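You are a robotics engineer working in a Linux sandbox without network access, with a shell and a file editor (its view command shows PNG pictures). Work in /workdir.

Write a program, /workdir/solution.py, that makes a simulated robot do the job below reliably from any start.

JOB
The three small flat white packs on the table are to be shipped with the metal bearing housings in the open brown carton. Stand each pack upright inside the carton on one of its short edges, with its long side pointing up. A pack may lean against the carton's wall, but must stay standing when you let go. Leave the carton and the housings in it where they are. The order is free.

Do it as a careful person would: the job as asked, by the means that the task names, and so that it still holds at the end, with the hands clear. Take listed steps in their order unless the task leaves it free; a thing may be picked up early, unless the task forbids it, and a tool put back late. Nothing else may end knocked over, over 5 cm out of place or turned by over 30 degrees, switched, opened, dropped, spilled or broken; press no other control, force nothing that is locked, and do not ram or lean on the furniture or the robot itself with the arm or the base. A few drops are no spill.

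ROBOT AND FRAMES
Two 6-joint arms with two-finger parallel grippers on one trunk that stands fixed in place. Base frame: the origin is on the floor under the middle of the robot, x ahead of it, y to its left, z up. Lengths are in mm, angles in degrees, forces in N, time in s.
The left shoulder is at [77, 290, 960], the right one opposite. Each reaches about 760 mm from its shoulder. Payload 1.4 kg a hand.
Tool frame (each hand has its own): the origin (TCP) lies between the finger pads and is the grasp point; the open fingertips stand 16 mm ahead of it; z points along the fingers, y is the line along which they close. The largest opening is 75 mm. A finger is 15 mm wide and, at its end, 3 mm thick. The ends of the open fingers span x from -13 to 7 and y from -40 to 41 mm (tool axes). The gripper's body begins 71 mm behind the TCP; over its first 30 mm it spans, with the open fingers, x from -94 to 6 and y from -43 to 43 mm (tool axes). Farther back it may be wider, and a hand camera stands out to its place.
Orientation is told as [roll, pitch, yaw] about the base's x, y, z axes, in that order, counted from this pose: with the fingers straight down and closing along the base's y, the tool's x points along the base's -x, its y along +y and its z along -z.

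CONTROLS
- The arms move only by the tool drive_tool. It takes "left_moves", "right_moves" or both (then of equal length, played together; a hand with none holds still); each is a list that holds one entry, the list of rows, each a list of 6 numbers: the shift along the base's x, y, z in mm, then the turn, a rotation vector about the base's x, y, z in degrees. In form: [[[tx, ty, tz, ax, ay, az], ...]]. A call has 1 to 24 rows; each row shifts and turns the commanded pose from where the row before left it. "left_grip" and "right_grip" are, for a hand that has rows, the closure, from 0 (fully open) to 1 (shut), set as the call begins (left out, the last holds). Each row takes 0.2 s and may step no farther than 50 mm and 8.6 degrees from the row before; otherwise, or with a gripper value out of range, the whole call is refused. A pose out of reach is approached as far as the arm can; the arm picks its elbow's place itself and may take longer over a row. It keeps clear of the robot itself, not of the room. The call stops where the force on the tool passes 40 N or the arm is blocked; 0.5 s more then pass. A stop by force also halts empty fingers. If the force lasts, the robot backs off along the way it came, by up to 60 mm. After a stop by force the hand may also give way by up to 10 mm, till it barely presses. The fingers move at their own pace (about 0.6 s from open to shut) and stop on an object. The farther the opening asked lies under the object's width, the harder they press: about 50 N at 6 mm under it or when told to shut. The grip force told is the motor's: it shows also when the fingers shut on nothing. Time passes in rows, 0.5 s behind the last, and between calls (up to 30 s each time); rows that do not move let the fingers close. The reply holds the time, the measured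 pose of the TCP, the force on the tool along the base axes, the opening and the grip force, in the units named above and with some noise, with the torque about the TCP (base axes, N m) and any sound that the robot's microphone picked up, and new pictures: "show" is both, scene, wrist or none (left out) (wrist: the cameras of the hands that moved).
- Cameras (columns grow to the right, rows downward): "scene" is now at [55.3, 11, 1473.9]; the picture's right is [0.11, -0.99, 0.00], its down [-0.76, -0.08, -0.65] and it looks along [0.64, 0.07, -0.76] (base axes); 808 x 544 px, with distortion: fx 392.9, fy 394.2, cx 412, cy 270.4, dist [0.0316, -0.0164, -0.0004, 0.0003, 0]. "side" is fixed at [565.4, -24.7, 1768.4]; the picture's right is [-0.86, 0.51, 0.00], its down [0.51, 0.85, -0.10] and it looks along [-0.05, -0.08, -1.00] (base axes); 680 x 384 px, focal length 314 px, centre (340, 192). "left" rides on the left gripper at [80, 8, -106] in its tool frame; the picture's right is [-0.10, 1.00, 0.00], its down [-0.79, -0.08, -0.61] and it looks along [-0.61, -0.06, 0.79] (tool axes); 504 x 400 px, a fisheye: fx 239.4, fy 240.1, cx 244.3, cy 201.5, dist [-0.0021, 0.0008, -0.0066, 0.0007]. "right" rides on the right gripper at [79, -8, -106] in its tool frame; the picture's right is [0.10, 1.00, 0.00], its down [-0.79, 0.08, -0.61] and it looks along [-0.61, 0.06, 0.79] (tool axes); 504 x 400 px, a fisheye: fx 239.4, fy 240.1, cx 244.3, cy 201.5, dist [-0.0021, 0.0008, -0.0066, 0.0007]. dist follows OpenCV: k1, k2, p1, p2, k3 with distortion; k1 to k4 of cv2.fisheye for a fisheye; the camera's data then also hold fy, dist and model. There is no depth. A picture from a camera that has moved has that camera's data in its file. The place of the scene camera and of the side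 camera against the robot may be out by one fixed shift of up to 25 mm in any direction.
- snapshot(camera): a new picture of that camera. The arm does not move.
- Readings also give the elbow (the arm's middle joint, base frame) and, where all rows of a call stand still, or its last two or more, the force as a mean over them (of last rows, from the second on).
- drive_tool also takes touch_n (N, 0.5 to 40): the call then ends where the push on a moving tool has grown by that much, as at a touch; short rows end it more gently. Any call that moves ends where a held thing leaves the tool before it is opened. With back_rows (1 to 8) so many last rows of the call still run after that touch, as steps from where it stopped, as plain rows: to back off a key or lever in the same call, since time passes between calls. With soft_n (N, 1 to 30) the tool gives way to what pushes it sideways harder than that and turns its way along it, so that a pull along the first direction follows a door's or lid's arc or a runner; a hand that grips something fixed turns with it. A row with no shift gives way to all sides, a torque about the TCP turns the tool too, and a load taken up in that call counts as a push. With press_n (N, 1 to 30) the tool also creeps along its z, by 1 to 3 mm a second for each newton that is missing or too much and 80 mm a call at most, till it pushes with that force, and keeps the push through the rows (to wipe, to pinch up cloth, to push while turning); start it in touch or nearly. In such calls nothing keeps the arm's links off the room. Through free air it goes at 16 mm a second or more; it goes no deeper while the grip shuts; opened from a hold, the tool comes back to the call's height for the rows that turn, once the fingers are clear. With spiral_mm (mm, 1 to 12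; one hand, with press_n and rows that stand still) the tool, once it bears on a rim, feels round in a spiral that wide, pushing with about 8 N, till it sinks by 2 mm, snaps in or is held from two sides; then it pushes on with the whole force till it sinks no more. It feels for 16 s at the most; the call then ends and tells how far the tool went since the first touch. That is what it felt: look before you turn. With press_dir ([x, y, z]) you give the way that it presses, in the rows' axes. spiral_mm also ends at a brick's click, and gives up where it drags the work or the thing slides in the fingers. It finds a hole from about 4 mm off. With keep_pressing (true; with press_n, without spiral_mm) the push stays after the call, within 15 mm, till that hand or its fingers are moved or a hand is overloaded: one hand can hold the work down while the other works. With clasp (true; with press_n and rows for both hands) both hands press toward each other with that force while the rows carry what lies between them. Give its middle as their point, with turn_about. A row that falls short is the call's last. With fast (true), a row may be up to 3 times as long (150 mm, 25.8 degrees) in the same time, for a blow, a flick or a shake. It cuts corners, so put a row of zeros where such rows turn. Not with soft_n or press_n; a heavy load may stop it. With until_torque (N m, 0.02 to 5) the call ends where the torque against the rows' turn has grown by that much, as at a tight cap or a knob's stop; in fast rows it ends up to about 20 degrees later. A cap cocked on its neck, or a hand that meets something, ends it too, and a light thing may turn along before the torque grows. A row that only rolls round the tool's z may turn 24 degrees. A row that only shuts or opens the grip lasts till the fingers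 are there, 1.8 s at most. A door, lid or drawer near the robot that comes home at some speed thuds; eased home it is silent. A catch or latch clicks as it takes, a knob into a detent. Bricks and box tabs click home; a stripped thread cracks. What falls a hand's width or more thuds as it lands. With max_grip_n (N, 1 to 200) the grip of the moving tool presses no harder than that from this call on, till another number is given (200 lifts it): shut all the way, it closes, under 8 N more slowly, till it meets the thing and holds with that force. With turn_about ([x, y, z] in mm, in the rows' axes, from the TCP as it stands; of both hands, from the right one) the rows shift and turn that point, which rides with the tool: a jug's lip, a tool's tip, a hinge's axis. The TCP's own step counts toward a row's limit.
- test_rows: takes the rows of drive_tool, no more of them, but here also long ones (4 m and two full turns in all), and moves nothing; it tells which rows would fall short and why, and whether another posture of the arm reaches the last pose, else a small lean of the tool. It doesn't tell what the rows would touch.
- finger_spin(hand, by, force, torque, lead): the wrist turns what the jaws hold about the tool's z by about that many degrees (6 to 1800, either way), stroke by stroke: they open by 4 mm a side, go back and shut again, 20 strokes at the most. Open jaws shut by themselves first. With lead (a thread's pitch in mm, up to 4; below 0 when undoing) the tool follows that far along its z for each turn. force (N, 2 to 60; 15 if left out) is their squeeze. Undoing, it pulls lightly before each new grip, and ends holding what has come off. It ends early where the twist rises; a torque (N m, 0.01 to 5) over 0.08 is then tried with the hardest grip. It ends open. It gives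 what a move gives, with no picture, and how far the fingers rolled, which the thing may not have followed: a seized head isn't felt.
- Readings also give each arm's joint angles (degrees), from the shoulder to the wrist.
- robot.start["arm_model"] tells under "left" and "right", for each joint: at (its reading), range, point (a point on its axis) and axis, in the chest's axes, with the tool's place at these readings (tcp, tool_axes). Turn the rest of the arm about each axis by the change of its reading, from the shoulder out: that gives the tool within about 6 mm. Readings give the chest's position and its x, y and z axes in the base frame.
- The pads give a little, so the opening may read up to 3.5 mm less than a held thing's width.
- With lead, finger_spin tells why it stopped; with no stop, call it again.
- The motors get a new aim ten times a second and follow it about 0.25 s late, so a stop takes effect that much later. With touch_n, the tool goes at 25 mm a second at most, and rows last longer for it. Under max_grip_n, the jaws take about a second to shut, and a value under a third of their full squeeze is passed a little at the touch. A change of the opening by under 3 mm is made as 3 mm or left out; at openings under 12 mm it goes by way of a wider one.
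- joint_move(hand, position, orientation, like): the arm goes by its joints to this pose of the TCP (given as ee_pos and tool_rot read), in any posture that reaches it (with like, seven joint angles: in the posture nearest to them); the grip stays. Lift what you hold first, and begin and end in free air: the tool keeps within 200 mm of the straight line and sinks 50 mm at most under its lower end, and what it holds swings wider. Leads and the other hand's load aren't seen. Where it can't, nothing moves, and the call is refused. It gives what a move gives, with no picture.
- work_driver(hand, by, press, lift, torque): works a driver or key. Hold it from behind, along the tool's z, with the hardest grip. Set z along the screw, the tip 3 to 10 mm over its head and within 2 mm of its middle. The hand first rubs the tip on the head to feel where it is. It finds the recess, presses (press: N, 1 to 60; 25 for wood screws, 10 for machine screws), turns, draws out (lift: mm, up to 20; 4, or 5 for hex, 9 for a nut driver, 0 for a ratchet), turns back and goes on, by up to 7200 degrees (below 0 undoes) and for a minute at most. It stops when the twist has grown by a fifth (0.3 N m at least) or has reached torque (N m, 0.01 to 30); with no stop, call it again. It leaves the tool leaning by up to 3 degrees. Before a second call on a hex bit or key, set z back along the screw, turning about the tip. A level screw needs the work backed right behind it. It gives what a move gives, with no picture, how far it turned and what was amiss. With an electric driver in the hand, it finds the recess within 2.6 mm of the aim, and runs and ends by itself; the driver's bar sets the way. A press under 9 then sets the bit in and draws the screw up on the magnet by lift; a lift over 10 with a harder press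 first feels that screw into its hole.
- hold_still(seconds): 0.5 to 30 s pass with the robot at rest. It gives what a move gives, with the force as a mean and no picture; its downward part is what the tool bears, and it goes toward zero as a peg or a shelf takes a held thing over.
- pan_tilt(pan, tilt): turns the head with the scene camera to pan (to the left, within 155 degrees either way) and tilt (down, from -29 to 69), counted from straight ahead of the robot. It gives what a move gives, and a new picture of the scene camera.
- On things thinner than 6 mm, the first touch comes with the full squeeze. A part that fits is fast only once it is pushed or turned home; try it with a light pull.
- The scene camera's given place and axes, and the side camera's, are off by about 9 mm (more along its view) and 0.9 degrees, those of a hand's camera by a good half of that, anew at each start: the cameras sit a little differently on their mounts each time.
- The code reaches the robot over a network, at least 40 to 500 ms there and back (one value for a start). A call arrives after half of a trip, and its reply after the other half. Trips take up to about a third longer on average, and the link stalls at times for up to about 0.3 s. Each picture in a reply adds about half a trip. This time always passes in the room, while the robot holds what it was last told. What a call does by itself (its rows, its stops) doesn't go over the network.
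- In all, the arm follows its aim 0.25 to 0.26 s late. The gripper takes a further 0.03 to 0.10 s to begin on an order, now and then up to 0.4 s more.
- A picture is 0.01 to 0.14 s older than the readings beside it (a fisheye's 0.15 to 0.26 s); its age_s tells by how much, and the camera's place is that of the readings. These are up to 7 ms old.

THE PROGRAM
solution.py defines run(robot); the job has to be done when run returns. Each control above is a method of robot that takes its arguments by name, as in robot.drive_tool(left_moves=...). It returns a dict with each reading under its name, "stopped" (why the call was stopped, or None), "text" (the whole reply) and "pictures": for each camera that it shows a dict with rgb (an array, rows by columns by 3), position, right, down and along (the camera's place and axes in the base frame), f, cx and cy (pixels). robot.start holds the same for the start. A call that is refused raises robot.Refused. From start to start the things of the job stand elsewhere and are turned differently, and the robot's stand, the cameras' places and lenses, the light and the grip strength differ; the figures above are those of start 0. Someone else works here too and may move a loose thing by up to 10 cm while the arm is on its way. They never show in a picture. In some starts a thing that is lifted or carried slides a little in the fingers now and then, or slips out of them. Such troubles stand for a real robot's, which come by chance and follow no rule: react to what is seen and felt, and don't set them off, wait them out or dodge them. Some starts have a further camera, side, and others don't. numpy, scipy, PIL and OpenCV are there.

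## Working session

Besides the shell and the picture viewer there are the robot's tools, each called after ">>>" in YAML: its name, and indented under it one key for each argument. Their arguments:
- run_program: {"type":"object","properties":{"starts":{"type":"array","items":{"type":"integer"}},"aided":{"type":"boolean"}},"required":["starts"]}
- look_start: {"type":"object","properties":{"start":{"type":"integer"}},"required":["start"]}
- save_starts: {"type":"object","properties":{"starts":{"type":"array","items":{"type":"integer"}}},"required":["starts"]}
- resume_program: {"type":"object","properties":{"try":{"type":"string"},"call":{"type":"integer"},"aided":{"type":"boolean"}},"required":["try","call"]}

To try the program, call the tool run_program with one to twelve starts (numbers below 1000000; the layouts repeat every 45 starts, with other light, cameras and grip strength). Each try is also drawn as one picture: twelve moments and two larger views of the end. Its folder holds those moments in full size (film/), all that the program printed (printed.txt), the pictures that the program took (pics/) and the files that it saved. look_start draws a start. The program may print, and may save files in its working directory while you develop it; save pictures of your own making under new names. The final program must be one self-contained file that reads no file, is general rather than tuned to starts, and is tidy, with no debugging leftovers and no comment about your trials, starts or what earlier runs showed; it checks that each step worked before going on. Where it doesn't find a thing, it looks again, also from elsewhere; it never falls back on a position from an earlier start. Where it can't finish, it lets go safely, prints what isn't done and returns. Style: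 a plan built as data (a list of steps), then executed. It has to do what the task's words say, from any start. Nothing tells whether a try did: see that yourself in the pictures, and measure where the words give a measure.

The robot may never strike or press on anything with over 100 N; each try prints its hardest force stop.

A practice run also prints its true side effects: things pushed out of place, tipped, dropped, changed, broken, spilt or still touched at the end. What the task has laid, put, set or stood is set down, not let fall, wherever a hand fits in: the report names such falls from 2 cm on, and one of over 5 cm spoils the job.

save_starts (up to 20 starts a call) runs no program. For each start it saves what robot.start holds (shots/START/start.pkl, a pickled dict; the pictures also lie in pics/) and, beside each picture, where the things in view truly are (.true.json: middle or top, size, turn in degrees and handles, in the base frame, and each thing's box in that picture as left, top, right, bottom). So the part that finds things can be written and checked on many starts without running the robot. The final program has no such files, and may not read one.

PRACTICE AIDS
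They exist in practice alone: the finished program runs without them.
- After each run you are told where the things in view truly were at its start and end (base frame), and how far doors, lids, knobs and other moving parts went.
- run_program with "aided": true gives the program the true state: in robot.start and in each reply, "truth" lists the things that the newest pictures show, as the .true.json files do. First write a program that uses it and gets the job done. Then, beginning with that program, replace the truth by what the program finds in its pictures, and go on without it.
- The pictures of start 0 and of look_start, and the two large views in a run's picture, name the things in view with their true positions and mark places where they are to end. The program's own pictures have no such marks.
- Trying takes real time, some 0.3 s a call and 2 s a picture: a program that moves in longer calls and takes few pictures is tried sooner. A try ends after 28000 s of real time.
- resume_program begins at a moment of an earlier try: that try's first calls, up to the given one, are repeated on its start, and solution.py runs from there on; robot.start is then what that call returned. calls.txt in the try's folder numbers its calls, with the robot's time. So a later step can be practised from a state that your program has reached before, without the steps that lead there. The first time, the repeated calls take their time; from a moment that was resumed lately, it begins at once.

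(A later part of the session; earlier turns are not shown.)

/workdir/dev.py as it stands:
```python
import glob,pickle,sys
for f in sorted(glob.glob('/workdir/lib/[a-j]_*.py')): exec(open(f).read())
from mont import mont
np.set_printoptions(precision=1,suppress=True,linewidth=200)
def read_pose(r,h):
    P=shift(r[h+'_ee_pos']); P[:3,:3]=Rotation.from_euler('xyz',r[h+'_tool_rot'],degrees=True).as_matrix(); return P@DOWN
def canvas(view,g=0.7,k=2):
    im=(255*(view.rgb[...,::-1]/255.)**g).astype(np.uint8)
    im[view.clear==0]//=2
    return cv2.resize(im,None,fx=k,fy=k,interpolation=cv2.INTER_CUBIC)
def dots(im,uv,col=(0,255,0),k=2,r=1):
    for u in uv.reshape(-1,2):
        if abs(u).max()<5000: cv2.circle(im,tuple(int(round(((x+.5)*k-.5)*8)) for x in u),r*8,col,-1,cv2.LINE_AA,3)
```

```bash
cd /workdir && sed -n 1,330p lib/i_job.py
```

```text
# ----------------------------------------------------------------------------- the steps of the job

PACKS = 3
IN_HAND, STRAY = PACKS, PACKS + 1        # the numbers of a pack that is held, and of one that has fallen badly
LIGHT_GRIP, FIRM_GRIP = 5.0, 9.0         # N; in the light one a pack can turn between the pads
HOME = {hand: shift([260, 450 * side, 1000]) @ DOWN for hand, side in SIDE.items()}


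class Job:
    """What is known of the table, and the steps that work on it. A step raises Trouble unless it has worked."""

    def __init__(self, robot):
        self.belief = Belief()
        self.head = Head(robot, self.belief)
        self.arms = {hand: Arm(robot, hand, self.belief) for hand in SIDE}
        self.lying = {}                  # poses of the packs on the table, by number
        self.standing = []               # the slots in which packs have been stood
        self.stray = None                # the pose of a pack that neither lies flat on the table nor stands
        self.sightings = []              # views of the place that is being searched, each with the carton's pose
        self.tries_left = collections.Counter(searching=3, fishing=8)
        self.housings = []
        self.mistakes = []               # what looked like a pack from afar, and not from near
        self.rolls = []
        self.table = None
        self.press = []                  # blocks that cover the press at the back of the table

    @property
    def carton(self):
        return carton_pose(self.belief)

    def loose_things(self, *but):
        packs = [pack_block(pack) for number, pack in self.lying.items() if number not in but]
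        packs += [] if self.stray is None or STRAY in but else [pack_block(self.stray)]
        return packs + [Block(on_table(*middle, 0, 24), 24 * Z, radius) for middle, radius in self.rolls]

    def beside_carton(self, *but):
        return self.loose_things(*but) + self.press

    def blocks(self, *but):
        return self.beside_carton(*but) + ([] if self.table is None else [carton_block(self.carton)])

    def loaded(self):
        """The arm that holds a pack, if any."""
        return next((arm for arm in self.arms.values() if arm.held is not None), None)

    def upright(self):
        return sum(slot.checked for slot in self.standing)

    def hide_carton(self, view):
        view.hide(carry(carton_middle(self.carton), filled(box_corners(CARTON / 2))), 2)

    # ---- moving about

    def travel(self, arm, goal):
        for _ in range(2):
            arm.way_out = []
            arm.swing(*plan_travel(arm, goal, self.blocks() + [TABLE_BLOCK], self.table))
            if distance(arm.tool(), goal) < 20:
                arm.settle(goal, within=6)
                return
            arm.anchor()
        arm.fail("did not get where it should", goal)

    def back_out(self, arm):
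        way, arm.way_out = arm.way_out, []
        if way:
            arm.glide(*way)

    def park(self, arm):
        self.back_out(arm)
        if arm.held is None and distance(arm.tool(), HOME[arm.hand]) > 60:
            self.travel(arm, HOME[arm.hand])

    def make_way(self, arm):
        self.park(self.arms[OTHER[arm.hand]])

    # ---- looking

    def missing(self):
        """How many packs are neither standing, nor held, nor surely seen on the table."""
        known = [slot for slot in self.standing if slot.found] + [p for p in self.lying.values() if not self.doubts(p)]
        return PACKS - len(known) - bool(self.loaded()) - (self.stray is not None)

    def keep_likeliest(self, cards):
        self.lying = {}
        self.lying = dict(enumerate(sorted(cards, key=self.doubts)[:max(self.missing(), 0)]))

    def note_packs(self, view):
        """Adds the packs that a picture shows on the table."""
        self.hide_carton(view)
        cards = list(self.lying.values())
        for card in find_cards(view):
            if within_reach(place(card)) and all(distance(card, other) > 45 for other in cards):
                cards.append(card)
        self.keep_likeliest(cards)

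    def survey(self):
        """Finds the carton, the packs and what else is on the table, with the head turned several ways if need be."""
        for arm in self.arms.values():
            self.park(arm)
        if self.loaded():
            self.belief.loosen("carton", [30, 30, 8])
            self.measure_carton(self.loaded(), 110)
            return
        self.lying, view = {}, None
        for gaze in ((), (0, 55), (-25, 52), (25, 52), (0, 42)):
            picture = self.head.look(*gaze)
            if self.place_carton(picture):
                view = picture
                self.note_packs(view)
                if not self.missing():
                    break
        if view is None:
            raise Trouble("the carton is not to be seen")
        self.rolls = find_rolls(view)
        if not self.standing:
            self.table = Table(view, self.footprints())
            self.press = press_blocks(self.table.press_face(self.footprints())) or self.press

    def footprints(self):
        blocks = self.loose_things() + [carton_block(self.carton)]
        return np.vstack([carry(block.pose, box_corners(block.half + block.rounding / 2)) for block in blocks])

    def search_lost(self):
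        """Looks into the carton if a pack was lost over it."""
        self.stray = None
        for arm in self.arms.values():
            self.back_out(arm)
            if arm.lost is not None and in_carton(self.carton, arm.lost) and not self.loaded():
                arm.lost = None
                self.search_at(arm, place(self.carton))

    def search(self):
        """Looks with the hands' cameras for the packs that the head has not seen, first where one was lost."""
        places = [(arm, arm.lost) for arm in self.arms.values() if arm.lost is not None]
        for arm in sorted(self.arms.values(), key=lambda arm: -SIDE[arm.hand] * self.carton[1, 3]):
            arm.lost = None
            places += [(arm, place(self.carton) + [x, y * SIDE[arm.hand], 0]) for x, y in ((0, 0), (150, 90), (-40, 220))]
        for arm, middle in places:
            if self.missing() > 0 and not self.loaded() and self.stray is None:
                self.search_at(arm, middle)
        self.tries_left["searching"] -= self.missing() > 0 and not self.loaded() and self.stray is None

    def search_at(self, arm, middle):
        """Looks for one more pack, however it lies, in the carton or about a place on the table."""
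        self.make_way(arm)
        arm.open_to(75)
        self.sightings, tried = [], []
        if in_carton(self.carton, middle):
            areas = [(carry(wall_frame(self.carton, wall, 0), vector(*np.mgrid[8:50:20, -1:1.1:0.25].reshape(2, -1), 40)
                            * [1, 90 if wall % 2 else 55, 1]), wall_frame(self.carton, wall, 0)[:3, 0]) for wall in range(4)]
        else:
            areas = [(vector(*np.mgrid[-90:91:30, -90:91:30].reshape(2, -1), TABLE + 20) + middle * (X + Y), Z)] * 2
        for points, facing in areas:
            self.look_into_carton(arm, points, tried, facing)
            tried.append(arm.tool())
        pack, score = self.best_stray(middle)
        if score < 2.5:
            return
        self.sightings, tried = self.sightings[-1:], []
        for _ in range(3):
            self.look_into_carton(arm, carry(pack, box_corners(PACK / 2)), tried)
            tried.append(arm.tool())
        pack, score = self.best_stray(place(pack))
        if score > 3.3:
            self.note_stray(arm, pack)

    def best_stray(self, middle):
        """The likeliest pose for a further pack in the views taken, and its score."""
        views = [copy.copy(view) for view, _ in self.sightings]
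        for view, (_, carton) in zip(views, self.sightings):
            view.pose = self.carton @ inv(carton) @ view.pose
        known = [standing_pose(self.carton, slot, slot.out) for slot in self.standing if slot.found]
        known += [pack for pack in self.lying.values() if not self.doubts(pack)]
        return find_stray(views, self.carton, self.housing_places(), middle, known)

    def housing_places(self):
        return self.housings if len(self.housings) else [(x, y) for x in (-62, 0, 62) for y in (-28, 28)]

    def note_stray(self, arm, pack):
        inside = in_carton(self.carton, place(pack))
        stands = inside and as_standing(self.carton, pack)
        if inside:
            self.standing = [slot for slot in self.standing if slot.found]
        if stands:
            wall, along, out = stands
            self.standing.append(types.SimpleNamespace(hand=arm.hand, wall=wall, along=along, out=out, found=True,
                                                       checked=False))
        elif not inside and abs(pack[2, 2]) > 0.96:
            self.lying[max(self.lying, default=-1) + 1] = on_table(*place(pack)[:2], heading(pack), PACK[2] / 2)
        else:
            self.stray, arm.lost = pack, place(pack)
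        self.keep_likeliest(list(self.lying.values()))

    def doubts(self, card):
        """How many reasons there are to think that a white patch is no pack."""
        return sum(distance(card, other) < 35 for other in self.mistakes) + (distance(card, self.carton) > 450)

    def place_carton(self, view):
        if "carton" in self.belief.slots and see_carton(self.head, view):
            return True
        carton = find_carton(view)
        if carton is None:
            return False
        known = heading(self.carton) if "carton" in self.belief.slots else 0.0
        self.belief.start("carton", [*place(carton)[:2], known + (heading(carton) - known + 90) % 180 - 90], [30, 30, 5])
        see_carton(self.head, view, 14)
        return True

    def measure_carton(self, arm, radius):
        """Measures the carton from two places, and returns the poses from which it has looked."""
        outline = carry(carton_middle(self.carton), filled(box_corners(CARTON / 2)[1::2], 3))
        seen, tried = 0, []
        while seen < 2 and len(tried) < 5:
            blocks = [carton_block(shift(25 * Z) @ self.carton), *self.press]
            tried.append(plan_view(arm, self.carton, outline, blocks, tried))
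            self.travel(arm, tried[-1])
            seen += see_carton(arm, arm.look(), 25 if seen else radius) > 0
        if not seen:
            raise Trouble(f"the {arm.hand} hand's camera does not find the carton")
        return tried

    def orient(self, arm):
        """Learns from the carton how far the arm is from its readings, and where the housings lie."""
        if arm.oriented:
            return
        self.make_way(arm)
        arm.knows_tips = see_fingertips(arm)
        tried = self.measure_carton(arm, 70)
        arm.oriented = True
        floor = carry(self.carton, vector(*np.mgrid[-95:96:19, -55:56:22].reshape(2, -1), PLATE))
        if not len(self.housings):
            self.housings = find_housings(self.look_into_carton(arm, floor, tried), self.carton)

    def look_into_carton(self, arm, points, away_from=(), facing=Z):
        self.travel(arm, plan_view(arm, self.carton, points, self.blocks(), away_from, facing))
        return self.add_sighting(arm)

    def add_sighting(self, arm):
        view = arm.look()
        self.sight_carton(arm, view)
        self.sightings.append((view, self.carton))
        return view

    def sight_carton(self, arm, view):
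        """Measures the carton, searching farther and farther for it, and tells whether it is seen."""
        if see_carton(arm, view) or see_carton(arm, view, 20):
            return True
        self.belief.loosen("carton", [15, 15, 4])
        return see_carton(arm, view, 50) > 0

    def sight_pack(self, arm, number, radius):
        """Measures a lying pack from the hand's camera; it has to be within `radius` of where it is expected."""
        view = arm.look()
        self.hide_carton(view)
        if not see_pack(arm, view, radius):
            self.mistakes.append(self.lying[number])
            arm.fail("does not see the pack where it was")
        self.lying[number] = pack_pose(self.belief)
        return self.lying[number]

    def approach(self, arm, number, hover):
        """Goes to a pose over a pack, and measures the pack and, if need be, the fingertips."""
        self.travel(arm, hover)
        self.belief.start("pack", [*place(self.lying[number])[:2], heading(self.lying[number])], [12, 12, 6])
        pack = self.sight_pack(arm, number, 110)
        arm.knows_tips = arm.knows_tips or see_fingertips(arm)
        return pack

    def sight_held(self, arm):
        """Measures the carton and, if it hangs in view, the pack in the fingers."""
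        view = arm.look()
        if swing_of(arm.held) < 20:
            held = see_held(arm, view)
            arm.held = arm.held if held is None else held
            arm.loose = held is None or place(inv(held) @ PAD)[0] < 3.5 - PACK[0] / 2
            if arm.loose:
                raise Trouble("the pack does not hang in the fingers as it should")
        if not self.sight_carton(arm, view):
            arm.fail("does not see the carton where it was")

    def line_up(self, arm, pose_of):
        """Goes to a pose that depends on where the carton and the held pack are, and measures both from there."""
        for _ in range(3):
            self.travel(arm, pose_of())
            self.sight_held(arm)
            if distance(arm.tool(), pose_of()) < 12:
                return
        arm.fail("cannot line up with the carton")

    def check(self, slot):
        """Makes sure that a pack stands upright in its slot, from up to three places."""
        arm, slot.found, slot.checked = self.arms[slot.hand], False, False
        arm.lost, self.sightings, tried = place(self.carton), [], []
        self.make_way(arm)
        arm.open_to(75)
        arm.look()
        for _ in range(3):
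            pack = standing_pose(self.carton, slot)
            view = self.look_into_carton(arm, carry(pack, box_corners([15, 30, 8]) + [-20, 0, 0]), tried, pack[:3, 2])
            tried.append(arm.tool())
            seen = see_standing(view, self.carton, slot)
            if seen:
                break
        else:
            pack, score = self.best_stray(place(self.carton))
            seen = score > 2.5 and distance(pack, standing_pose(self.carton, slot)) < 30 and as_standing(self.carton, pack)
        if not seen:
            raise Trouble("no pack is seen standing where it was put")
        slot.wall, slot.along, slot.out = seen
        slot.found, slot.checked, arm.lost = True, True, None

    # ---- handling

    def drag(self, taker, number):
        """Draws a pack over the table to where an arm can grip it."""
        plan = plan_drag(taker, self.pressers(taker), self.lying[number], self.blocks(number), self.table)
        if not plan:
            raise Trouble("there is no way to draw the pack nearer")
        arm = plan.arm
        self.make_way(arm)
        arm.open_to(75)
        goal = place(self.lying[number]) + plan.move
        expected = self.lying[number]
        pack = self.approach(arm, number, drag_way(arm, expected, plan.move, plan.press)[0])
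        if distance(pack, expected) > 30:
            raise Trouble("the pack has been moved")
        arm.open_to(0)
```

```bash
cd /workdir && sed -n 330,520p lib/i_job.py; cat lib/j_run.py
```

```text
        arm.open_to(0)
        way = drag_way(arm, pack, goal - place(pack), plan.press)
        arm.way_out = [way[0]]
        for up in (22, 3):
            arm.glide(shift(up * Z) @ way[1])
            arm.settle(shift(up * Z) @ way[1], 2)
        depth = np.clip(0.6 * plan.press.tilt - 2, 12, 27)
        pressing = shift(-depth * (Z + 0.6 * way[1][:3, 2] * [1, 1, 0])) @ way[1:-1]
        arm.glide(pressing[0], pace=0.1)
        arm.way_out = [way[-1]]
        arm.glide(*pressing[1:], pace=0.14)
        self.lying[number] = shift(goal - place(pack)) @ pack
        self.back_out(arm)
        arm.open_to(75)
        self.belief.start("pack", [*place(self.lying[number])[:2], heading(pack)], [12, 12, 6])
        self.sight_pack(arm, number, 45)

    def pressers(self, taker):
        return taker, self.arms[OTHER[taker.hand]]

    def grip(self, arm, number):
        """Takes a pack across its width, near one end, and lifts it."""
        self.make_way(arm)
        arm.open_to(75)
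        for attempt in range(4):
            plan = plan_grip(arm, self.lying[number], self.blocks(number))
            if not plan:
                arm.fail("has no way to grip the pack")
            hover = grip_way(self.lying[number], plan)[0]
            if attempt and row_share(step_between(arm.tool(), hover)) < 1.0:
                break
            self.approach(arm, number, hover)
        arm.way_out = [hover]
        arm.open_to(TAKE)
        for stage in (1, 2):
            pose = grip_way(self.lying[number], plan)[stage]
            arm.glide(pose)
            arm.settle(pose, 3)
            self.sight_pack(arm, number, 20)
        pack = self.lying[number]
        pose = grip_way(pack, plan)[-1]
        arm.glide(shift(1.5 * Z) @ pose, pace=0.25)
        if arm.settle(pose) > 5:
            arm.fail("does not get down to the pack", pose)
        arm.squeeze = LIGHT_GRIP
        arm.drive([], rest=8, grip=1)
        if abs(arm.opening - PACK[1]) > 4:
            arm.open_to(TAKE)
            arm.fail("missed the pack")
        held = inv(arm.tool()) @ pack @ turn(Z, plan.end)
        arm.held, arm.squeeze = put(held_at(swing_of(held)), np.eye(4), shift(place(held) * [1, 0, 1])), FIRM_GRIP
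        arm.loose = False
        del self.lying[number]
        arm.way_out = [shift(30 * Z) @ pose]
        self.back_out(arm)

    def lay_down(self, arm, taker, number):
        """Lays the held pack on the table where an arm can grip it well."""
        tilt = min(90 - swing_of(arm.held), 48)
        plan = plan_handover(arm, tilt, taker, self.blocks(), self.table)
        if not plan:
            raise Trouble("there is no place to lay the pack down")
        way = lay_way(arm.held, plan.pack, tilt)
        self.travel(arm, way[0])
        arm.way_out, arm.squeeze = way[:1], LIGHT_GRIP
        arm.glide(*way[1:], pace=0.25)
        if arm.settle(way[-1], 2) > 10:
            arm.fail("cannot get the pack down to the table")
        arm.open_to(75)
        self.lying[number] = plan.pack
        arm.way_out = grip_way(plan.pack, types.SimpleNamespace(end=0, lean=0, tilt=tilt))[2::-1]
        self.back_out(arm)

    def pivot(self, arm, swing):
        """Turns the held pack between the pads, against the carton's outside, till it hangs as the slot needs."""
        for aim in (swing - 4, swing - 10, swing - 14, None):
            if swing_of(arm.held) < swing + 3:
                return
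            if aim is None:
                arm.fail("cannot turn the pack between its pads")
            plan = plan_pivot(arm, self.carton, arm.held, aim, self.beside_carton(), self.table)
            if not plan:
                raise Trouble("there is no place to turn the pack upright")
            self.line_up(arm, lambda: pivot_way(self.carton, arm.held, aim, plan)[-1])
            way = pivot_way(self.carton, arm.held, aim, plan)
            self.travel(arm, way[0])
            arm.way_out, arm.squeeze = way[-2:], LIGHT_GRIP
            for poses in (way[1:3], way[3:5], way[5:7]):
                arm.glide(*poses, pace=0.4)
                arm.settle(poses[-1], 3)
            arm.held, arm.squeeze = swung(arm.held, swing_of(arm.held) - aim), FIRM_GRIP
            self.back_out(arm)
            self.sight_held(arm)

    def lower(self, arm, slot):
        """Lets the pack down along the wall into the gap beside the housings, and lets go once it is down."""
        self.line_up(arm, lambda: slot_way(arm, self.carton, slot, arm.held)[0])
        if swing_of(arm.held) > slot_swing(slot) + 5:
            raise Trouble("the pack has turned in the fingers")
        way = slot_way(arm, self.carton, slot, arm.held)
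        arm.settle(way[0], 3)
        arm.way_out = way[2::-1]
        arm.glide(*way[1:4], pace=0.4)
        if arm.settle(way[3], 2) > 7:
            arm.fail("is held up on its way into the carton")
        see_carton(arm, arm.look())
        arm.held, arm.squeeze = swung(arm.held, min(swing_of(arm.held) - slot_swing(slot), 0)), LIGHT_GRIP
        way = slot_way(arm, self.carton, slot, arm.held)
        arm.way_out = way[3::-1]
        for pose, tries, leeway in zip(way[4:8], (2, 2, 2, 1), (6, 6, 6, 10)):
            arm.glide(pose, pace=0.2)
            arm.settle(pose, 1.5, tries)
            if place(arm.tool())[2] - place(pose)[2] > leeway:
                arm.fail("cannot get the pack down to the carton's floor")
        arm.open_to(LET_GO)
        slot.out, slot.found, slot.checked = 4.0, True, False
        self.standing.append(slot)
        arm.way_out = [way[1], way[0]]
        arm.glide(way[8], pace=0.15)
        self.back_out(arm)

    def around_stray(self):
        """The height at which a stray pack is in free air, and what a hand has to keep off below that."""
        blocks = self.beside_carton(STRAY) + [TABLE_BLOCK]
        if not in_carton(self.carton, place(self.stray)):
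            return self.stray[2, 3] + 75, blocks + [carton_block(self.carton)]
        standing = [pack_block(pack) for pack in self.standing_poses()]
        return RIM + 50, blocks + standing + walls_of(self.carton) + housing_blocks(self.carton, self.housing_places())

    def fishing_plan(self, arm):
        top, blocks = self.around_stray()
        plan = plan_fishing(arm, self.stray, top, blocks, [carton_block(self.carton, WALL)])
        if plan:
            plan.way = fishing_way(arm, self.stray, top, plan)
        return plan

    def fish(self, arm):
        """Grips a stray pack and lifts it clear."""
        self.make_way(arm)
        arm.open_to(75)
        self.travel(arm, self.fishing_plan(arm).way[0])
        self.add_sighting(arm)
        self.stray = self.best_stray(place(self.stray))[0]
        plan = self.fishing_plan(arm)
        if not plan:
            arm.fail("has no way to grip the fallen pack")
        self.travel(arm, plan.way[0])
        arm.open_to(plan.opening)
        arm.way_out = plan.way[:1]
        for pose in plan.way[1:]:
            arm.glide(pose, pace=0.25)
            arm.way_out = plan.way[2::-1] if pose is not plan.way[1] else plan.way[:1]
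            if arm.settle(pose, 1.5) > 6:
                arm.fail("does not get down to the fallen pack", pose)
        arm.squeeze = FIRM_GRIP
        arm.drive([], rest=8, grip=1)
        if not -4 < arm.opening - (PACK[0] if plan.first else PACK[1]) < 3:
            arm.open_to(plan.opening)
            arm.fail("missed the fallen pack")
        arm.held = held_at(90 - plan.tilt, vector(plan.overhang - PACK[0] / 2 + PINCH[0], 0, 0))
        self.stray, arm.lost, arm.loose = None, None, True
        arm.way_out = [shift(30 * Z) @ plan.way[-1], *plan.way[1::-1]]
        self.back_out(arm)

    def nudge(self, arm, way):
        """Draws a stray pack that cannot be gripped into the open."""
        self.make_way(arm)
        self.travel(arm, way[0])
        arm.open_to(0)
        arm.way_out = [way[4], way[0]]
        arm.glide(way[1], pace=0.3)
        arm.settle(way[1], 2)
        arm.glide(*shift(-14 * Z) @ way[2:4], pace=0.1)
        self.back_out(arm)
        middle, self.stray = place(self.stray), None
        self.search_at(arm, middle)

    def confirm_slot(self, slot):
        if not slots_fit(self.arms, self.carton, choices(**{name: [value] for name, value in vars(slot).items()
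                                                             if name != "cost"}), self.standing_poses()).all():
            raise Trouble("a pack stands too near the place that was meant for the next one")

    def standing_poses(self):
        return [standing_pose(self.carton, slot, slot.out) for slot in self.standing]


# ----------------------------------------------------------------------------- the plan

Step = collections.namedtuple("Step", "what action arguments")
HANDOVER, NO_WAY = 22.0, 100.0           # costs
ROUNDS = 20


def grip_step(job, arm, number):
    return Step(f"grip the pack with the {arm.hand} hand", job.grip, (arm, number))


def handover_steps(job, giver, taker, number):
    return [Step(f"lay the pack down for the {taker.hand} hand", job.lay_down, (giver, taker, number)),
            grip_step(job, taker, number)]


def check_step(job, slot):
    return Step("check that the pack stands", job.check, (slot,))


def routes(job, number, gone):
    """For each hand, what it costs to get a pack well into it once the packs `gone` are away, and the steps."""
    if number == IN_HAND:
        arm = job.loaded()
        found = {hand: (HANDOVER, handover_steps(job, arm, taker, number)) for hand, taker in job.arms.items()}
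        if not arm.loose and (swing_of(arm.held) < 0
                              or plan_pivot(arm, job.carton, arm.held, -20, job.beside_carton(), job.table)):
            found[arm.hand] = (0.0, [])
        return found
    found, pack, blocks = {hand: [] for hand in SIDE}, job.lying[number], job.blocks(number, *gone)
    for hand, arm in job.arms.items():
        grip, steps = plan_grip(arm, pack, blocks), [grip_step(job, arm, number)]
        cost = grip.cost if grip else NO_WAY
        drag = cost > 9 and plan_drag(arm, job.pressers(arm), pack, blocks, job.table)
        if drag and drag.cost < cost:
            cost, grip, steps = drag.cost, drag.grip, [Step("draw the pack nearer", job.drag, (arm, number))] + steps
        for taker in job.arms.values():
            if taker is arm and grip and grip.tilt >= LEAST_TILT:
                found[hand].append((cost, steps))
            else:
                found[taker.hand].append((cost + HANDOVER * (taker is not arm),
                                          steps + handover_steps(job, arm, taker, number)))
    return {hand: min(ways, key=lambda way: way[0]) for hand, ways in found.items()}


def open_slots(job):
    """The places at which either hand can still stand a pack; tight ones cost more."""
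    left, right = (vars(find_slots(arm, job.carton, job.press)) for arm in job.arms.values())
    slots = Choices(**{name: np.concatenate([left[name], right[name]]) for name in left})
    slots.cost = slots.cost + (20 - slot_gap(slots, job.housings)) ** 2 + 2 * (slots.wall % 2 == 0)
    packs = job.standing_poses() + ([] if job.stray is None else [job.stray])
    return slots[slots_fit(job.arms, job.carton, slots, packs).all(0)]


def plan_looking(job):
    survey = Step("survey the table", job.survey, ())
    orient = [Step(f"orient the {hand} arm", job.orient, (arm,)) for hand, arm in job.arms.items() if not arm.oriented]
    return [Step("look for a pack that was lost over the carton", job.search_lost, ()), survey, *orient,
            *([survey] if orient else []), Step("look for hidden packs", job.search, ())]


def plan_recovery(job):
    """The step that picks up a pack which has fallen badly, or that draws it to where it can be picked up."""
    if job.stray is None or job.loaded() or job.tries_left["fishing"] <= 0:
        return []
    job.tries_left["fishing"] -= 1
    top, blocks = job.around_stray()
    options = []
    for arm in job.arms.values():
        grip, nudge = job.fishing_plan(arm), plan_nudge(arm, job.carton, job.stray, top, blocks)
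        if grip:
            options.append((grip.cost, Step("pick up the fallen pack", job.fish, (arm,))))
        if nudge:
            options.append((nudge.cost + HANDOVER, Step("draw the fallen pack into the open", job.nudge,
                                                        (arm, nudge_way(job.carton, job.stray, top, nudge)))))
    return [min(options, key=lambda option: option[0])[1]] if options else []


def plan_packing(job):
    """The steps that stand the packs which are left, in the order and at the places that are easiest."""
    first = (IN_HAND,) if job.loaded() else ()
    if not first and not job.lying:
        return [check_step(job, slot) for slot in job.standing]
    route = functools.cache(lambda number, gone: routes(job, number, gone))
    orders = {order: [route(number, frozenset(order[:n])) for n, number in enumerate(order)]
              for order in (first + rest for rest in itertools.permutations(job.lying))}
    slots = open_slots(job)
    order, slots = assign(slots, slots_fit(job.arms, job.carton, slots, standing_pose(job.carton, slots)),
                          {order: [[way[hand][0] for hand in SIDE] for way in ways] for order, ways in orders.items()})
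    if not order:
        raise Trouble("there is no place left in the carton that a hand can reach")
    plan = []
    for way, slot in zip(orders[order], slots):
        arm = job.arms[slot.hand]
        plan += [Step("confirm that the next place is free", job.confirm_slot, (slot,)), *way[slot.hand][1],
                 Step("turn the pack upright", job.pivot, (arm, slot_swing(slot))),
                 Step("stand the pack in the carton", job.lower, (arm, slot)), check_step(job, slot)]
    return plan + [check_step(job, slot) for slot in job.standing + slots[:-1]]


def plan_closing(job):
    """Lays down a pack that is still held, and takes both hands clear."""
    arm = job.loaded()
    plan = [Step("back out", job.back_out, (arm,)), Step("lay the pack down", job.lay_down, (arm, arm, IN_HAND))]
    return (plan if arm else []) + [Step(f"park the {hand} arm", job.park, (arm,)) for hand, arm in job.arms.items()]


def execute(plan):
    for step in plan:
        print(step.what)
        step.action(*step.arguments)


def attempt(job, *planners):
    """Makes and executes the plans in turn, and tells whether all their steps have worked."""
    try:
        for planner in planners:
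            execute(planner(job))
    except (Trouble, ValueError, IndexError, cv2.error) as trouble:
        print("trouble:", trouble)
        return False
    return True


def run(robot):
    job = Job(robot)
    for _ in range(ROUNDS):
        worked = attempt(job, plan_looking, *[plan_recovery] * 3, plan_packing)
        if worked and (job.upright() >= PACKS or min(job.tries_left.values()) <= 0):
            break
    for _ in range(3):
        if attempt(job, plan_closing):
            break
    if job.upright() < PACKS:
        print(f"not done: {PACKS - job.upright()} of the {PACKS} packs could not be seen standing upright in the carton")
```

```bash
cd /workdir && cat exp/k2.py exp/drop3.py lg.sh; cat t66.py | head -60
```

```text
import pickle,sys,traceback,builtins
np.set_printoptions(precision=1,suppress=True,linewidth=200)
LOG=[]; OUT=[]; JOB=[]
def print(*a,**k):
    if a[0]=='trouble:' and not isinstance(a[1],Trouble): OUT.append(traceback.format_exc()); a=('trouble: EXC',a[1])
    OUT.append(' '.join(str(x) for x in a))
class Spy:
    def __init__(s,robot): s.r=robot; s.start=robot.start; s.shot=None; s.t=0; s.n=0; s.truth={}
    def __getattr__(s,n):
        f=getattr(s.r,n)
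        if n=='Refused': return f
        def g(**k):
            r=f(**k); s.n+=1; s.t=r.get('time_s',s.t)
            if r.get('pictures'):
                s.shot=r
                for t in r.get('truth') or []:
                    if t['name']=='open carton': s.truth['c']=t
            if n in ('drive_tool','joint_move'):
                odd=[l for l in r['text'].split('\n') if not l.startswith(('left_','right_','time_s','chest','head pan')) and 'allow a turn' not in l and l.strip()]
                odd=[l for l in odd if 'so far' not in l]
                if odd:
                    h='left' if 'left_moves' in k or k.get('hand')=='left' else 'right'; print('    TEXT',s.n,' | '.join(odd)[:120],r[h+'_ee_pos'],r[h+'_tool_rot'],r[h+'_contact_force'])
            return r
        return g
def true_carton(robot):
    c=robot.truth['c']; Ct=on_table(*c['centre'][:2],c['yaw'])
    return Ct@turn(Z,180) if abs((heading(JOB[0].carton)-c['yaw']+180)%360-180)>90 else Ct
def truth_text(robot,pose):
    ps=[t for t in (robot.shot.get('truth') or []) if t['name']=='blister pack']
    e=place(inv(JOB[0].carton)@pose); s=f" est(c) {e}"
    if not ps or 'c' not in robot.truth: return s
    p=min(ps,key=lambda t:np.linalg.norm(np.array(t['centre'])-place(pose))); t=place(inv(true_carton(robot))@shift(p['centre']))
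    return s+f" true-est {t-e} tilt {p['tilt']}"
def wrap(name,after):
    f=globals()[name]
    def g(*a,**k):
        r=f(*a,**k); after(r,*a); return r
    globals()[name]=g
def entry(eye,tag):
    j=JOB[0]; B=j.belief
    e=dict(tag=tag,pic=eye.robot.shot['pictures'][getattr(eye,'hand','scene')],truth=eye.robot.shot.get('truth'),cam=eye.camera(),carton=j.carton if 'carton' in B.slots else None,standing=[inv(j.carton)@p for p in j.standing_poses()],step=STEP[0])
    if hasattr(eye,'hand'): e.update(tool=eye.tool(),opening=eye.opening,mount=eye.mount(),held=eye.held,hand=eye.hand)
    if LOG and LOG[-1]['pic'] is e['pic']: e['tag']=LOG[-1]['tag']+' '+tag if tag not in LOG[-1]['tag'] else LOG[-1]['tag']; LOG[-1]={**LOG[-1],**e}
    else: LOG.append(e)
    return LOG[-1]
def a_carton(r,eye,view,*a):
    entry(eye,'c'); s=f"  [{len(LOG)-1}] carton {r:.2f} {a or ''} {eye.belief.of('carton')}"
    if getattr(eye,'held',None) is not None: s+=f" swing {swing_of(eye.held):.1f} pinch {place(inv(eye.held)@PAD)}"+truth_text(eye.robot,eye.tool()@eye.held)
    print(s)
def a_pack(r,arm,view,*a):
    e=entry(arm,'p'); e['pack']=pack_pose(arm.belief); print(f"  [{len(LOG)-1}] pack {r:.0f} {'F'*bool(arm.flipped)} {arm.belief.of('pack')}"+truth_text(arm.robot,e['pack']))
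HELD=[]
def a_held(r,arm,view,*a):
    entry(arm,'h'); HELD.append(f"{SC[0]:.2f}")
SC=[0]
wrap('search',lambda r,*a:SC.__setitem__(0,r[1]))
wrap('see_standing',lambda r,view,carton,slot:print(f"  standing {SC[0]:.2f}",np.array(r or 0,float),truth_text(JOB[0].head.robot,standing_pose(carton,slot))))
wrap('see_carton',a_carton); wrap('see_pack',a_pack); wrap('see_held',a_held)
_sh=Job.sight_held
def sight_held(s,arm):
    b=swing_of(arm.held); HELD.clear(); r=_sh(s,arm); OUT[-1]+=f" (was {b:.0f}; {' '.join(HELD)})"; return r
Job.sight_held=sight_held
wrap('see_fingertips',lambda r,arm:print('  tips',r,arm.belief.of(arm.errors[3])))
wrap('find_housings',lambda r,*a:print('  housings',[tuple(int(v) for v in x) for x in r]))
def a_stray(r,views,*a):
    print(f"  stray {r[1]:.1f} n{len(views)} tilt {np.degrees(np.arccos(abs(r[0][2,2]))):.0f} up {np.degrees(np.arccos(abs(r[0][2,0]))):.0f}",truth_text(JOB[0].head.robot,r[0])); LOG[-1]['stray']=r[0]
wrap('find_stray',a_stray)
_fp=Job.fishing_plan
def fishing_plan(s,arm):
    r=_fp(s,arm); print('   fishing',arm.hand,r and short(types.SimpleNamespace(**{k:v for k,v in vars(r).items() if k!='way'}))); return r
Job.fishing_plan=fishing_plan
def short(r): return r and ' '.join(f"{k}={round(float(v),1) if isinstance(v,(int,float,np.number)) else '('+short(v)+')' if isinstance(v,types.SimpleNamespace) else place(v) if np.ndim(v)==2 else getattr(v,'hand',v)}" for k,v in vars(r).items() if k!='grip')
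for nm in ('plan_pivot','plan_handover','plan_drag'): wrap(nm,lambda r,*a,nm=nm:STEP[0]!='plan' and print('  ',nm,short(r)))
_settle=Arm.settle
def settle(s,pose,*a,**k):
    n=s.robot.n; r=_settle(s,pose,*a,**k); fn=sys._getframe(1).f_code.co_name
    if fn in ('lower','fish','nudge') or r>6: print(f"    {fn} #{s.robot.n} n{s.robot.n-n} off {step_between(pose,s.tool())[:3]} F {s.force} w {s.opening}")
    return r
Arm.settle=settle
STEP=['']
def execute(plan):
    for step in plan:
        STEP[0]=step.action.__name__
        if STEP[0] not in ('confirm_slot','park','search_lost','search'): print(f"#{JOB[0].head.robot.n} t{JOB[0].head.robot.t}",step.what,*[short(a) if hasattr(a,'cost') else getattr(a,'hand',a) for a in step.arguments if not isinstance(a,list)])
        step.action(*step.arguments)
    STEP[0]='plan'
_init=Job.__init__
def init(s,robot): JOB.append(s); _init(s,robot)
Job.__init__=init
_run=run
def run(robot):
    spy=Spy(robot)
    try: _run(spy)
    except Exception: print(traceback.format_exc()); print('trouble: CRASH')
    finally:
        if 'truth' in robot.start:
            spy.pan_tilt(pan=0,tilt=52); seen={}
            for l in LOG[-8:]+[dict(truth=spy.shot.get('truth'))]:
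                for t in l['truth'] or []:
                    if t['name']=='blister pack' and l.get('held') is None: seen[tuple(t['centre'])]=t
            print('done',[f"{place(inv(true_carton(spy))@shift(c)).round()} {t['tilt']}" for c,t in seen.items() if abs(place(inv(true_carton(spy))@shift(c))[1])<72 and abs(place(inv(true_carton(spy))@shift(c))[0])<112])
        pickle.dump(LOG[:70],open('log.pkl','wb')); open('log.txt','w').write('\n'.join(OUT)+'\n')
        builtins.print('\n'.join(l[:130] for l in OUT if l.lower().startswith(('trouble','not done','done'))))

def misplace(job,arm,slot,mode,rng):
    """practice only: lets a pack go where it should not be"""
    if mode in ('edge','stand','flip'):
        o=choices(x=np.arange(300,650,30),y=np.arange(-500,501,30),yaw=np.arange(0,360,20))
        tip=52 if mode=='edge' else 0; lean=25 if mode=='flip' else 0
        def packs(o): return on_table(o.x,o.y,o.yaw,3+(25*np.sin(np.radians(tip))+35*np.cos(np.radians(tip))))@turn(X,tip)@turn(Y,90+lean)
        o=o[job.table.margin(packs(o))>90]; o=o[pack_room(packs(o),job.blocks())>60]; o.cost=o.cost+3*rng.random(len(o))
        T=packs(o)@inv(arm.held); o=sift(o,arm,[shift(40*Z)@T,T],(ALL,62,job.blocks()+[TABLE_BLOCK],8,12)).cheapest()
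        T=packs(o)@inv(arm.held); job.travel(arm,shift(40*Z)@T); arm.glide(T,pace=0.3); arm.settle(T); arm.way_out=[shift(20*Z)@T@shift(-50*Z)]
    else:
        job.line_up(arm,lambda:slot_way(arm,job.carton,slot,arm.held)[0]); way=slot_way(arm,job.carton,slot,arm.held)
        if mode=='over':
            T=shift(rng.uniform(0.3,0.8)*(place(job.carton)-place(way[0]))*[1,1,0]+[0,0,rng.uniform(0,15)])@way[0]
            T=stepped(T,np.r_[0,0,0,rng.normal(0,10,3)]); arm.glide(T if arm.reach(T)>2 else way[0])
        else:
            k=int(rng.integers(0,3)); arm.glide(*way[:k+1],pace=0.4); arm.way_out=way[k::-1]
    P=arm.tool()@arm.held; print('trouble: Q drop',mode,place(inv(job.carton)@P)); arm.open_to(60); arm.lost=place(P)
_lower=Job.lower; TODO=[]
def lower(s,arm,slot):
    mode=TODO.pop(0) if TODO else None
    if mode is None: return _lower(s,arm,slot)
    if mode=='loose': arm.loose=True
    else: misplace(s,arm,slot,mode,np.random.default_rng(int(abs(arm.robot.start['left_ee_pos'][0]*10))+len(TODO)))
    raise Trouble('Q '+mode)
lower.__name__='lower'; Job.lower=lower
_run0=_run
def _run(robot):
    k=int(abs(robot.start['left_ee_pos'][0]*10+robot.start['left_ee_pos'][1]*10))
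    TODO.extend(MODES[k%len(MODES)]); _run0(robot)
#!/bin/bash
# lg.sh run start pattern before after
grep -n -B${4:-4} -A${5:-0} -E "$3" /workdir/runs/$1_start$2/log.txt | sed -E 's/est\(c\) //; s/ +/ /g; s/\[ /[/g; s/the //g; s/\.0( |$)/\1/g' | cut -c1-${W:-170}
from t57 import *
import re,time
def sets(pattern='runs/035_*'):
    for d in sorted(glob.glob(pattern)):
        L=pickle.load(open(d+'/log.pkl','rb')); last=0
        for line in open(d+'/log.txt'):
            m=re.match(r'  \[(\d+)\]',line)
            if m: last=int(m[1])
            m=re.match(r'  stray (\S+) n(\d)',line)
            if m and last<len(L):
                V=L[last+1-int(m[2]):last+1]
                for l in L[:last+1]:
                    for t in l['truth'] or []:
                        if t['name']=='open carton': tc=t
                T=on_table(*tc['centre'][:2],tc['yaw'])
                V[-1]['true_carton']=T@turn(Z,180) if abs((heading(V[-1]['carton'])-tc['yaw']+180)%360-180)>90 else T
                yield f"{d.split('start')[1]}.{last}",V
def table_sets():
    for name,V in list(sets())+dataset():
        T=[(p,t) for p,t in truths(V) if (abs(p[0])>112 or abs(p[1])>72) and 0<p[2]<45 and 10<t<170]
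        if not T: continue
        views=views_of(V); w=carry(V[-1]['carton'],[T[0][0]])[0]
        if all(shows(v,v.pose,V[-1]['carton'],w[None])[0] for v in views): yield name,V,views,T[0],w
if __name__=='__main__':
    pickle.dump(list(table_sets()),open('v/tab.pkl','wb'))
```

```bash
cd /workdir && grep -v "^ *$" runs/035_start82/log.txt | cut -c1-170 | grep -n -i -E "step|trouble|misplac|stray|done|standing" | head -90
```

```text
25:trouble: the pack does not hang in the fingers as it should
32:trouble: the left hand cannot get the pack down to the table
39:trouble: the left hand cannot get the pack down to the table
56:trouble: Q drop slot [-68.2  24.5 167.9]
58:trouble: Q slot
63:  stray 2.1 n4 tilt 90 up 89  est(c) [-98.8 -28.7  54.8] true-est [ 5.2 -1.5 -2.8] tilt 71
74:  stray 2.4 n4 tilt 79 up 89  est(c) [-94.3 -28.4  55.1] true-est [ 0.6 -1.8 -3.1] tilt 71
77:  stray 0.8 n2 tilt 53 up 85  est(c) [295.4 166.3  27.7] true-est [-209.   110.9  -19.7] tilt 0
80:  stray 1.5 n2 tilt 68 up 86  est(c) [-107.   349.7   27.2] true-est [193.4 -72.5 -19.2] tilt 0
85:  stray 1.7 n4 tilt 86 up 87  est(c) [-97.5 -28.9  53.7] true-est [ 3.9 -1.3 -1.7] tilt 71
90:  stray 2.9 n2 tilt 77 up 14  est(c) [ 231.7 -235.1   39.4] true-est [-242.9   15.7  -31.4] tilt 0
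91:trouble: the right hand's camera cannot get near enough
102:  stray 2.8 n4 tilt 85 up 89  est(c) [-96.5 -28.   56.8] true-est [ 2.8 -2.2 -4.8] tilt 71
106:  stray 4.2 n4 tilt 84 up 14  est(c) [-95.5 -28.2  55.6] true-est [ 1.8 -2.  -3.6] tilt 71
115:  stray 3.0 n4 tilt 88 up 90  est(c) [-97.  -28.1  56.2] true-est [ 3.4 -2.1 -4.2] tilt 71
119:  stray 3.5 n4 tilt 77 up 90  est(c) [-93.7 -31.2  51.5] true-est [0.1 1.  0.5] tilt 71
128:  stray 2.7 n4 tilt 89 up 87  est(c) [-98.2 -29.4  57.3] true-est [ 4.6 -0.8 -5.3] tilt 72
132:  stray 3.4 n4 tilt 82 up 87  est(c) [-95.6 -29.3  53.8] true-est [ 1.9 -0.9 -1.8] tilt 72
141:  stray 2.9 n4 tilt 89 up 83  est(c) [-100.   -30.4   51.1] true-est [6.3 0.2 0.9] tilt 72
145:  stray 2.8 n4 tilt 82 up 88  est(c) [-95.2 -30.8  46.5] true-est [1.5 0.6 5.5] tilt 72
165:  standing 1.00 [  3.  -46.7   6. ]  est(c) [-48.  57.  38.] true-est [ 1.8 -2.1  0. ] tilt 90
175:trouble: Q drop flip [-195.4 -112.9   37.8]
176:trouble: Q flip
185:  stray 0.3 n2 tilt 86 up 89  est(c) [-329.2 -200.1   24.8]
190:  stray 2.6 n4 tilt 75 up 90  est(c) [-94.7 -30.2  53.1]
194:  stray 4.9 n4 tilt 87 up 87  est(c) [-98.  -30.   51.7]
203:  stray 2.8 n4 tilt 79 up 88  est(c) [-94.3 -29.1  54.7]
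207:  stray 2.6 n4 tilt 79 up 88  est(c) [-94.3 -32.9  49.2]
215:trouble: the pack does not hang in the fingers as it should
236:trouble: the right hand does not see the carton where it was
242:trouble: the pack does not hang in the fingers as it should
258:trouble: the pack slipped out of the fingers
267:  stray 2.9 n2 tilt 3 up 89  est(c) [-173.3 -156.9   11.3]
271:  stray 0.1 n4 tilt 77 up 14  est(c) [-314.5 -251.9   35.2]
276:  stray 2.4 n4 tilt 81 up 86  est(c) [-95.6 -29.2  50.1]
279:  stray 0.1 n2 tilt 77 up 51  est(c) [299.5 165.8  41.8]
282:  stray 1.4 n2 tilt 68 up 89  est(c) [-109.   350.4   27.7]
287:  stray 1.8 n4 tilt 88 up 88  est(c) [-98.  -28.2  51.4]
290:  stray 3.2 n2 tilt 83 up 10  est(c) [ 228.6 -232.9   38.2]
291:trouble: the right hand's camera cannot get near enough
302:  stray 2.2 n4 tilt 77 up 87  est(c) [-94.8 -30.7  54.1]
305:  stray 0.3 n2 tilt 62 up 29  est(c) [278.  168.2  37.9]
308:  stray 1.9 n2 tilt 56 up 89  est(c) [-107.6  350.6   26.5]
313:  stray 1.3 n4 tilt 88 up 88  est(c) [-98.3 -28.6  50.6]
318:  stray 3.2 n2 tilt 84 up 8  est(c) [ 226.3 -232.5   38.3]
319:trouble: the right hand's camera cannot get near enough
330:  stray 2.7 n4 tilt 88 up 90  est(c) [-98.4 -29.9  52.5]
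334:  stray 3.2 n4 tilt 88 up 87  est(c) [-99.7 -28.6  52.1]
337:  stray 0.3 n2 tilt 52 up 38  est(c) [296.1 169.7  31.9]
340:  stray 1.6 n2 tilt 57 up 84  est(c) [-105.   354.2   29. ]
345:  stray 1.5 n4 tilt 88 up 89  est(c) [-98.6 -31.2  49.2]
348:  stray 3.0 n2 tilt 81 up 10  est(c) [ 231.7 -232.3   38.6]
349:trouble: the right hand's camera cannot get near enough
360:  stray 2.6 n4 tilt 88 up 86  est(c) [-98.4 -29.4  52.3]
364:  stray 3.8 n4 tilt 79 up 88  est(c) [-94.9 -29.3  52.6]
373:  stray 2.6 n4 tilt 81 up 89  est(c) [-95.9 -30.4  51.4]
377:  stray 2.9 n4 tilt 76 up 88  est(c) [-93.6 -29.9  51.2]
385:trouble: the pack slipped out of the fingers
390:  stray 2.9 n4 tilt 87 up 87  est(c) [-98.3 -29.7  52.7] true-est [ 4.4 -1.5 -0.7] tilt 73
394:  stray 4.1 n4 tilt 73 up 86  est(c) [-93.7 -30.5  51.6] true-est [-0.1 -0.7  0.4] tilt 73
405:  stray 2.5 n4 tilt 88 up 87  est(c) [-98.8 -29.7  52. ] true-est [ 4.9 -1.5 -0. ] tilt 74
409:  stray 4.1 n4 tilt 75 up 87  est(c) [-94.2 -29.9  50.7] true-est [ 0.3 -1.3  1.3] tilt 74
418:  stray 3.0 n4 tilt 80 up 86  est(c) [-95.6 -29.7  51.5] true-est [ 1.8 -1.5  0.5] tilt 75
422:  stray 4.5 n4 tilt 77 up 86  est(c) [-93.8 -31.1  49.2] true-est [-0.  -0.1  2.8] tilt 75
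431:  stray 4.0 n4 tilt 90 up 87  est(c) [-101.2  -29.5   50.7] true-est [ 4.2 -2.1 -2.7] tilt 82
435:  stray 8.1 n4 tilt 90 up 89  est(c) [-100.9  -29.8   50.7] true-est [ 3.9 -1.8 -2.7] tilt 82
442:trouble: there is no place to turn the pack upright
468:  standing 1.00 [ 1.  25.3  4. ]  est(c) [-18. -57.  38.] true-est [-6.6 -1.6  0. ] tilt 90
471:  standing 1.00 [  3.  -46.7   6. ]  est(c) [-46.7  57.   38. ] true-est [ 0.5 -2.1  0. ] tilt 90
472:not done: 1 of the 3 packs could not be seen standing upright in the carton
473:done ['[-97. -32.  48.] 82', '[-46.  55.  38.] 90', '[-25. -59.  38.] 90']
```

```bash
cd /workdir && cat t57.py | head -60; cat t61.py; grep -l "slipped" runs/0[23]*/log.txt | wc -l; ls -d runs/0[23]* | wc -l
```

```text
from dev import *
def dataset():
    S=[]
    for f in sorted(glob.glob('runs/03[0-9]_*/drops.pkl')+glob.glob('runs/04[0-9]_*/drops.pkl')):
        for n,V in enumerate(pickle.load(open(f,'rb'))): S.append((f.split('/')[1][4:].replace('start','')+f'.{n}',V[:3]))
    for run,idx in (('031_start101',(14,15,16)),('031_start96',(50,51,52)),('031_start103',(38,39,40))):
        L=pickle.load(open('runs/'+run+'/log.pkl','rb')); S.append((run[9:],[L[i] for i in idx]))
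    return S
def views_of(V):
    out=[]
    for l in V:
        v=View(l['pic']); v.pose=V[-1]['carton']@inv(l['carton'])@l['cam']; hide_gripper(v,v.pose@inv(l['mount']),l['opening']); out.append(v)
    return out
def truths(V):
    C=V[-1]['carton']; cs=[t for l in V for t in l['truth'] if t['name']=='open carton']
    T=V[-1].get('true_carton')
    if T is None and cs:
        T=on_table(*cs[0]['centre'][:2],cs[0]['yaw'])
        if abs((heading(C)-cs[0]['yaw']+180)%360-180)>90: T=T@turn(Z,180)
    if T is None: T=C
    ps={tuple(np.round(np.array(t['centre'])/4)):t for l in V for t in l['truth'] if t['name']=='blister pack'}
    return [(place(inv(T)@shift(t['centre'])),t['tilt']) for t in ps.values()]
if __name__=='__main__':
    for name,V in dataset(): print(name,[(p.round().tolist(),t) for p,t in truths(V) if p[2]>9 or t>5])
from t57 import *
import time
ims=[];lab=[]
for name,V in dataset():
    if sys.argv[1:] and name not in sys.argv[1:]: continue
    views=views_of(V); C=V[-1]['carton']; T=truths(V); H=V[0].get('housings',[]); H=H if len(H) else [(x,y) for x in (-62,0,62) for y in (-28,28)]
    if 'drop' in V[0] and not in_carton(C,place(V[0]['drop'])): mid=place(V[0]['drop']); n=2
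    elif name=='37.0': mid=carry(C,[(-123,137,0)])[0]; n=2
    else: mid=place(C); T=[(p,t) for p,t in T if abs(p[0])<112 and abs(p[1])<72]; n=len(T)+1
    cs=[canvas(v,.6) for v in views]; out=name+('' if in_carton(C,mid) else ' T'); known=[]; t=time.time()
    for k in range(n):
        p,s=find_stray(views,C,H,mid,known); known.append(p); e=place(inv(C)@p); tr=min(T,key=lambda t:np.linalg.norm(t[0]-e)) if T else (e,0)
        out+=f"|{s:.1f} e{np.linalg.norm(tr[0]-e):.0f} {np.degrees(np.arccos(abs(p[2,2]))):.0f}/{min(tr[1],180-tr[1])}"
        for v,c in zip(views,cs): dots(c,v.project(carry(p,EDGE_ENDS[DOT_EDGES]+EDGE_RUNS[DOT_EDGES]*DOT_SHARES)),[(0,255,0),(0,0,255),(255,0,255),(255,255,0)][k])
    print(out,end='   ')
    for v,c in zip(views,cs): ims.append(cv2.getRectSubPix(c,(400,400),tuple(map(float,2*v.project(place(known[0])))))); lab.append(name)
print((time.time()-t)/n)
if sys.argv[1:]: mont(ims,'v/a.png',6,0.55,lab)
12
61
```

```bash
cd /workdir && for f in $(grep -l "slipped" runs/0[23]*/log.txt); do echo "$f: $(awk '/^#[0-9]+ t/{s=$3" "$4" "$5" "$6} /slipped/{printf "[%s] ", s}' $f)"; done | cut -c6-200
```

```text
020_start7/log.txt: [turn the pack upright] 
022_start68/log.txt: [turn the pack upright] [grip the pack with] 
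026_start45/log.txt: [grip the pack with] 
026_start56/log.txt: [stand the pack in] [stand the pack in] 
030_start25/log.txt: [turn the pack upright] 
030_start34/log.txt: [turn the pack upright] 
031_start101/log.txt: [grip the pack with] [survey the table ] [turn the pack upright] 
031_start112/log.txt: [turn the pack upright] [turn the pack upright] [stand the pack in] 
031_start128/log.txt: [turn the pack upright] 
032_start143/log.txt: [grip the pack with] 
035_start69/log.txt: [turn the pack upright] 
035_start82/log.txt: [turn the pack upright] [turn the pack upright] 
```

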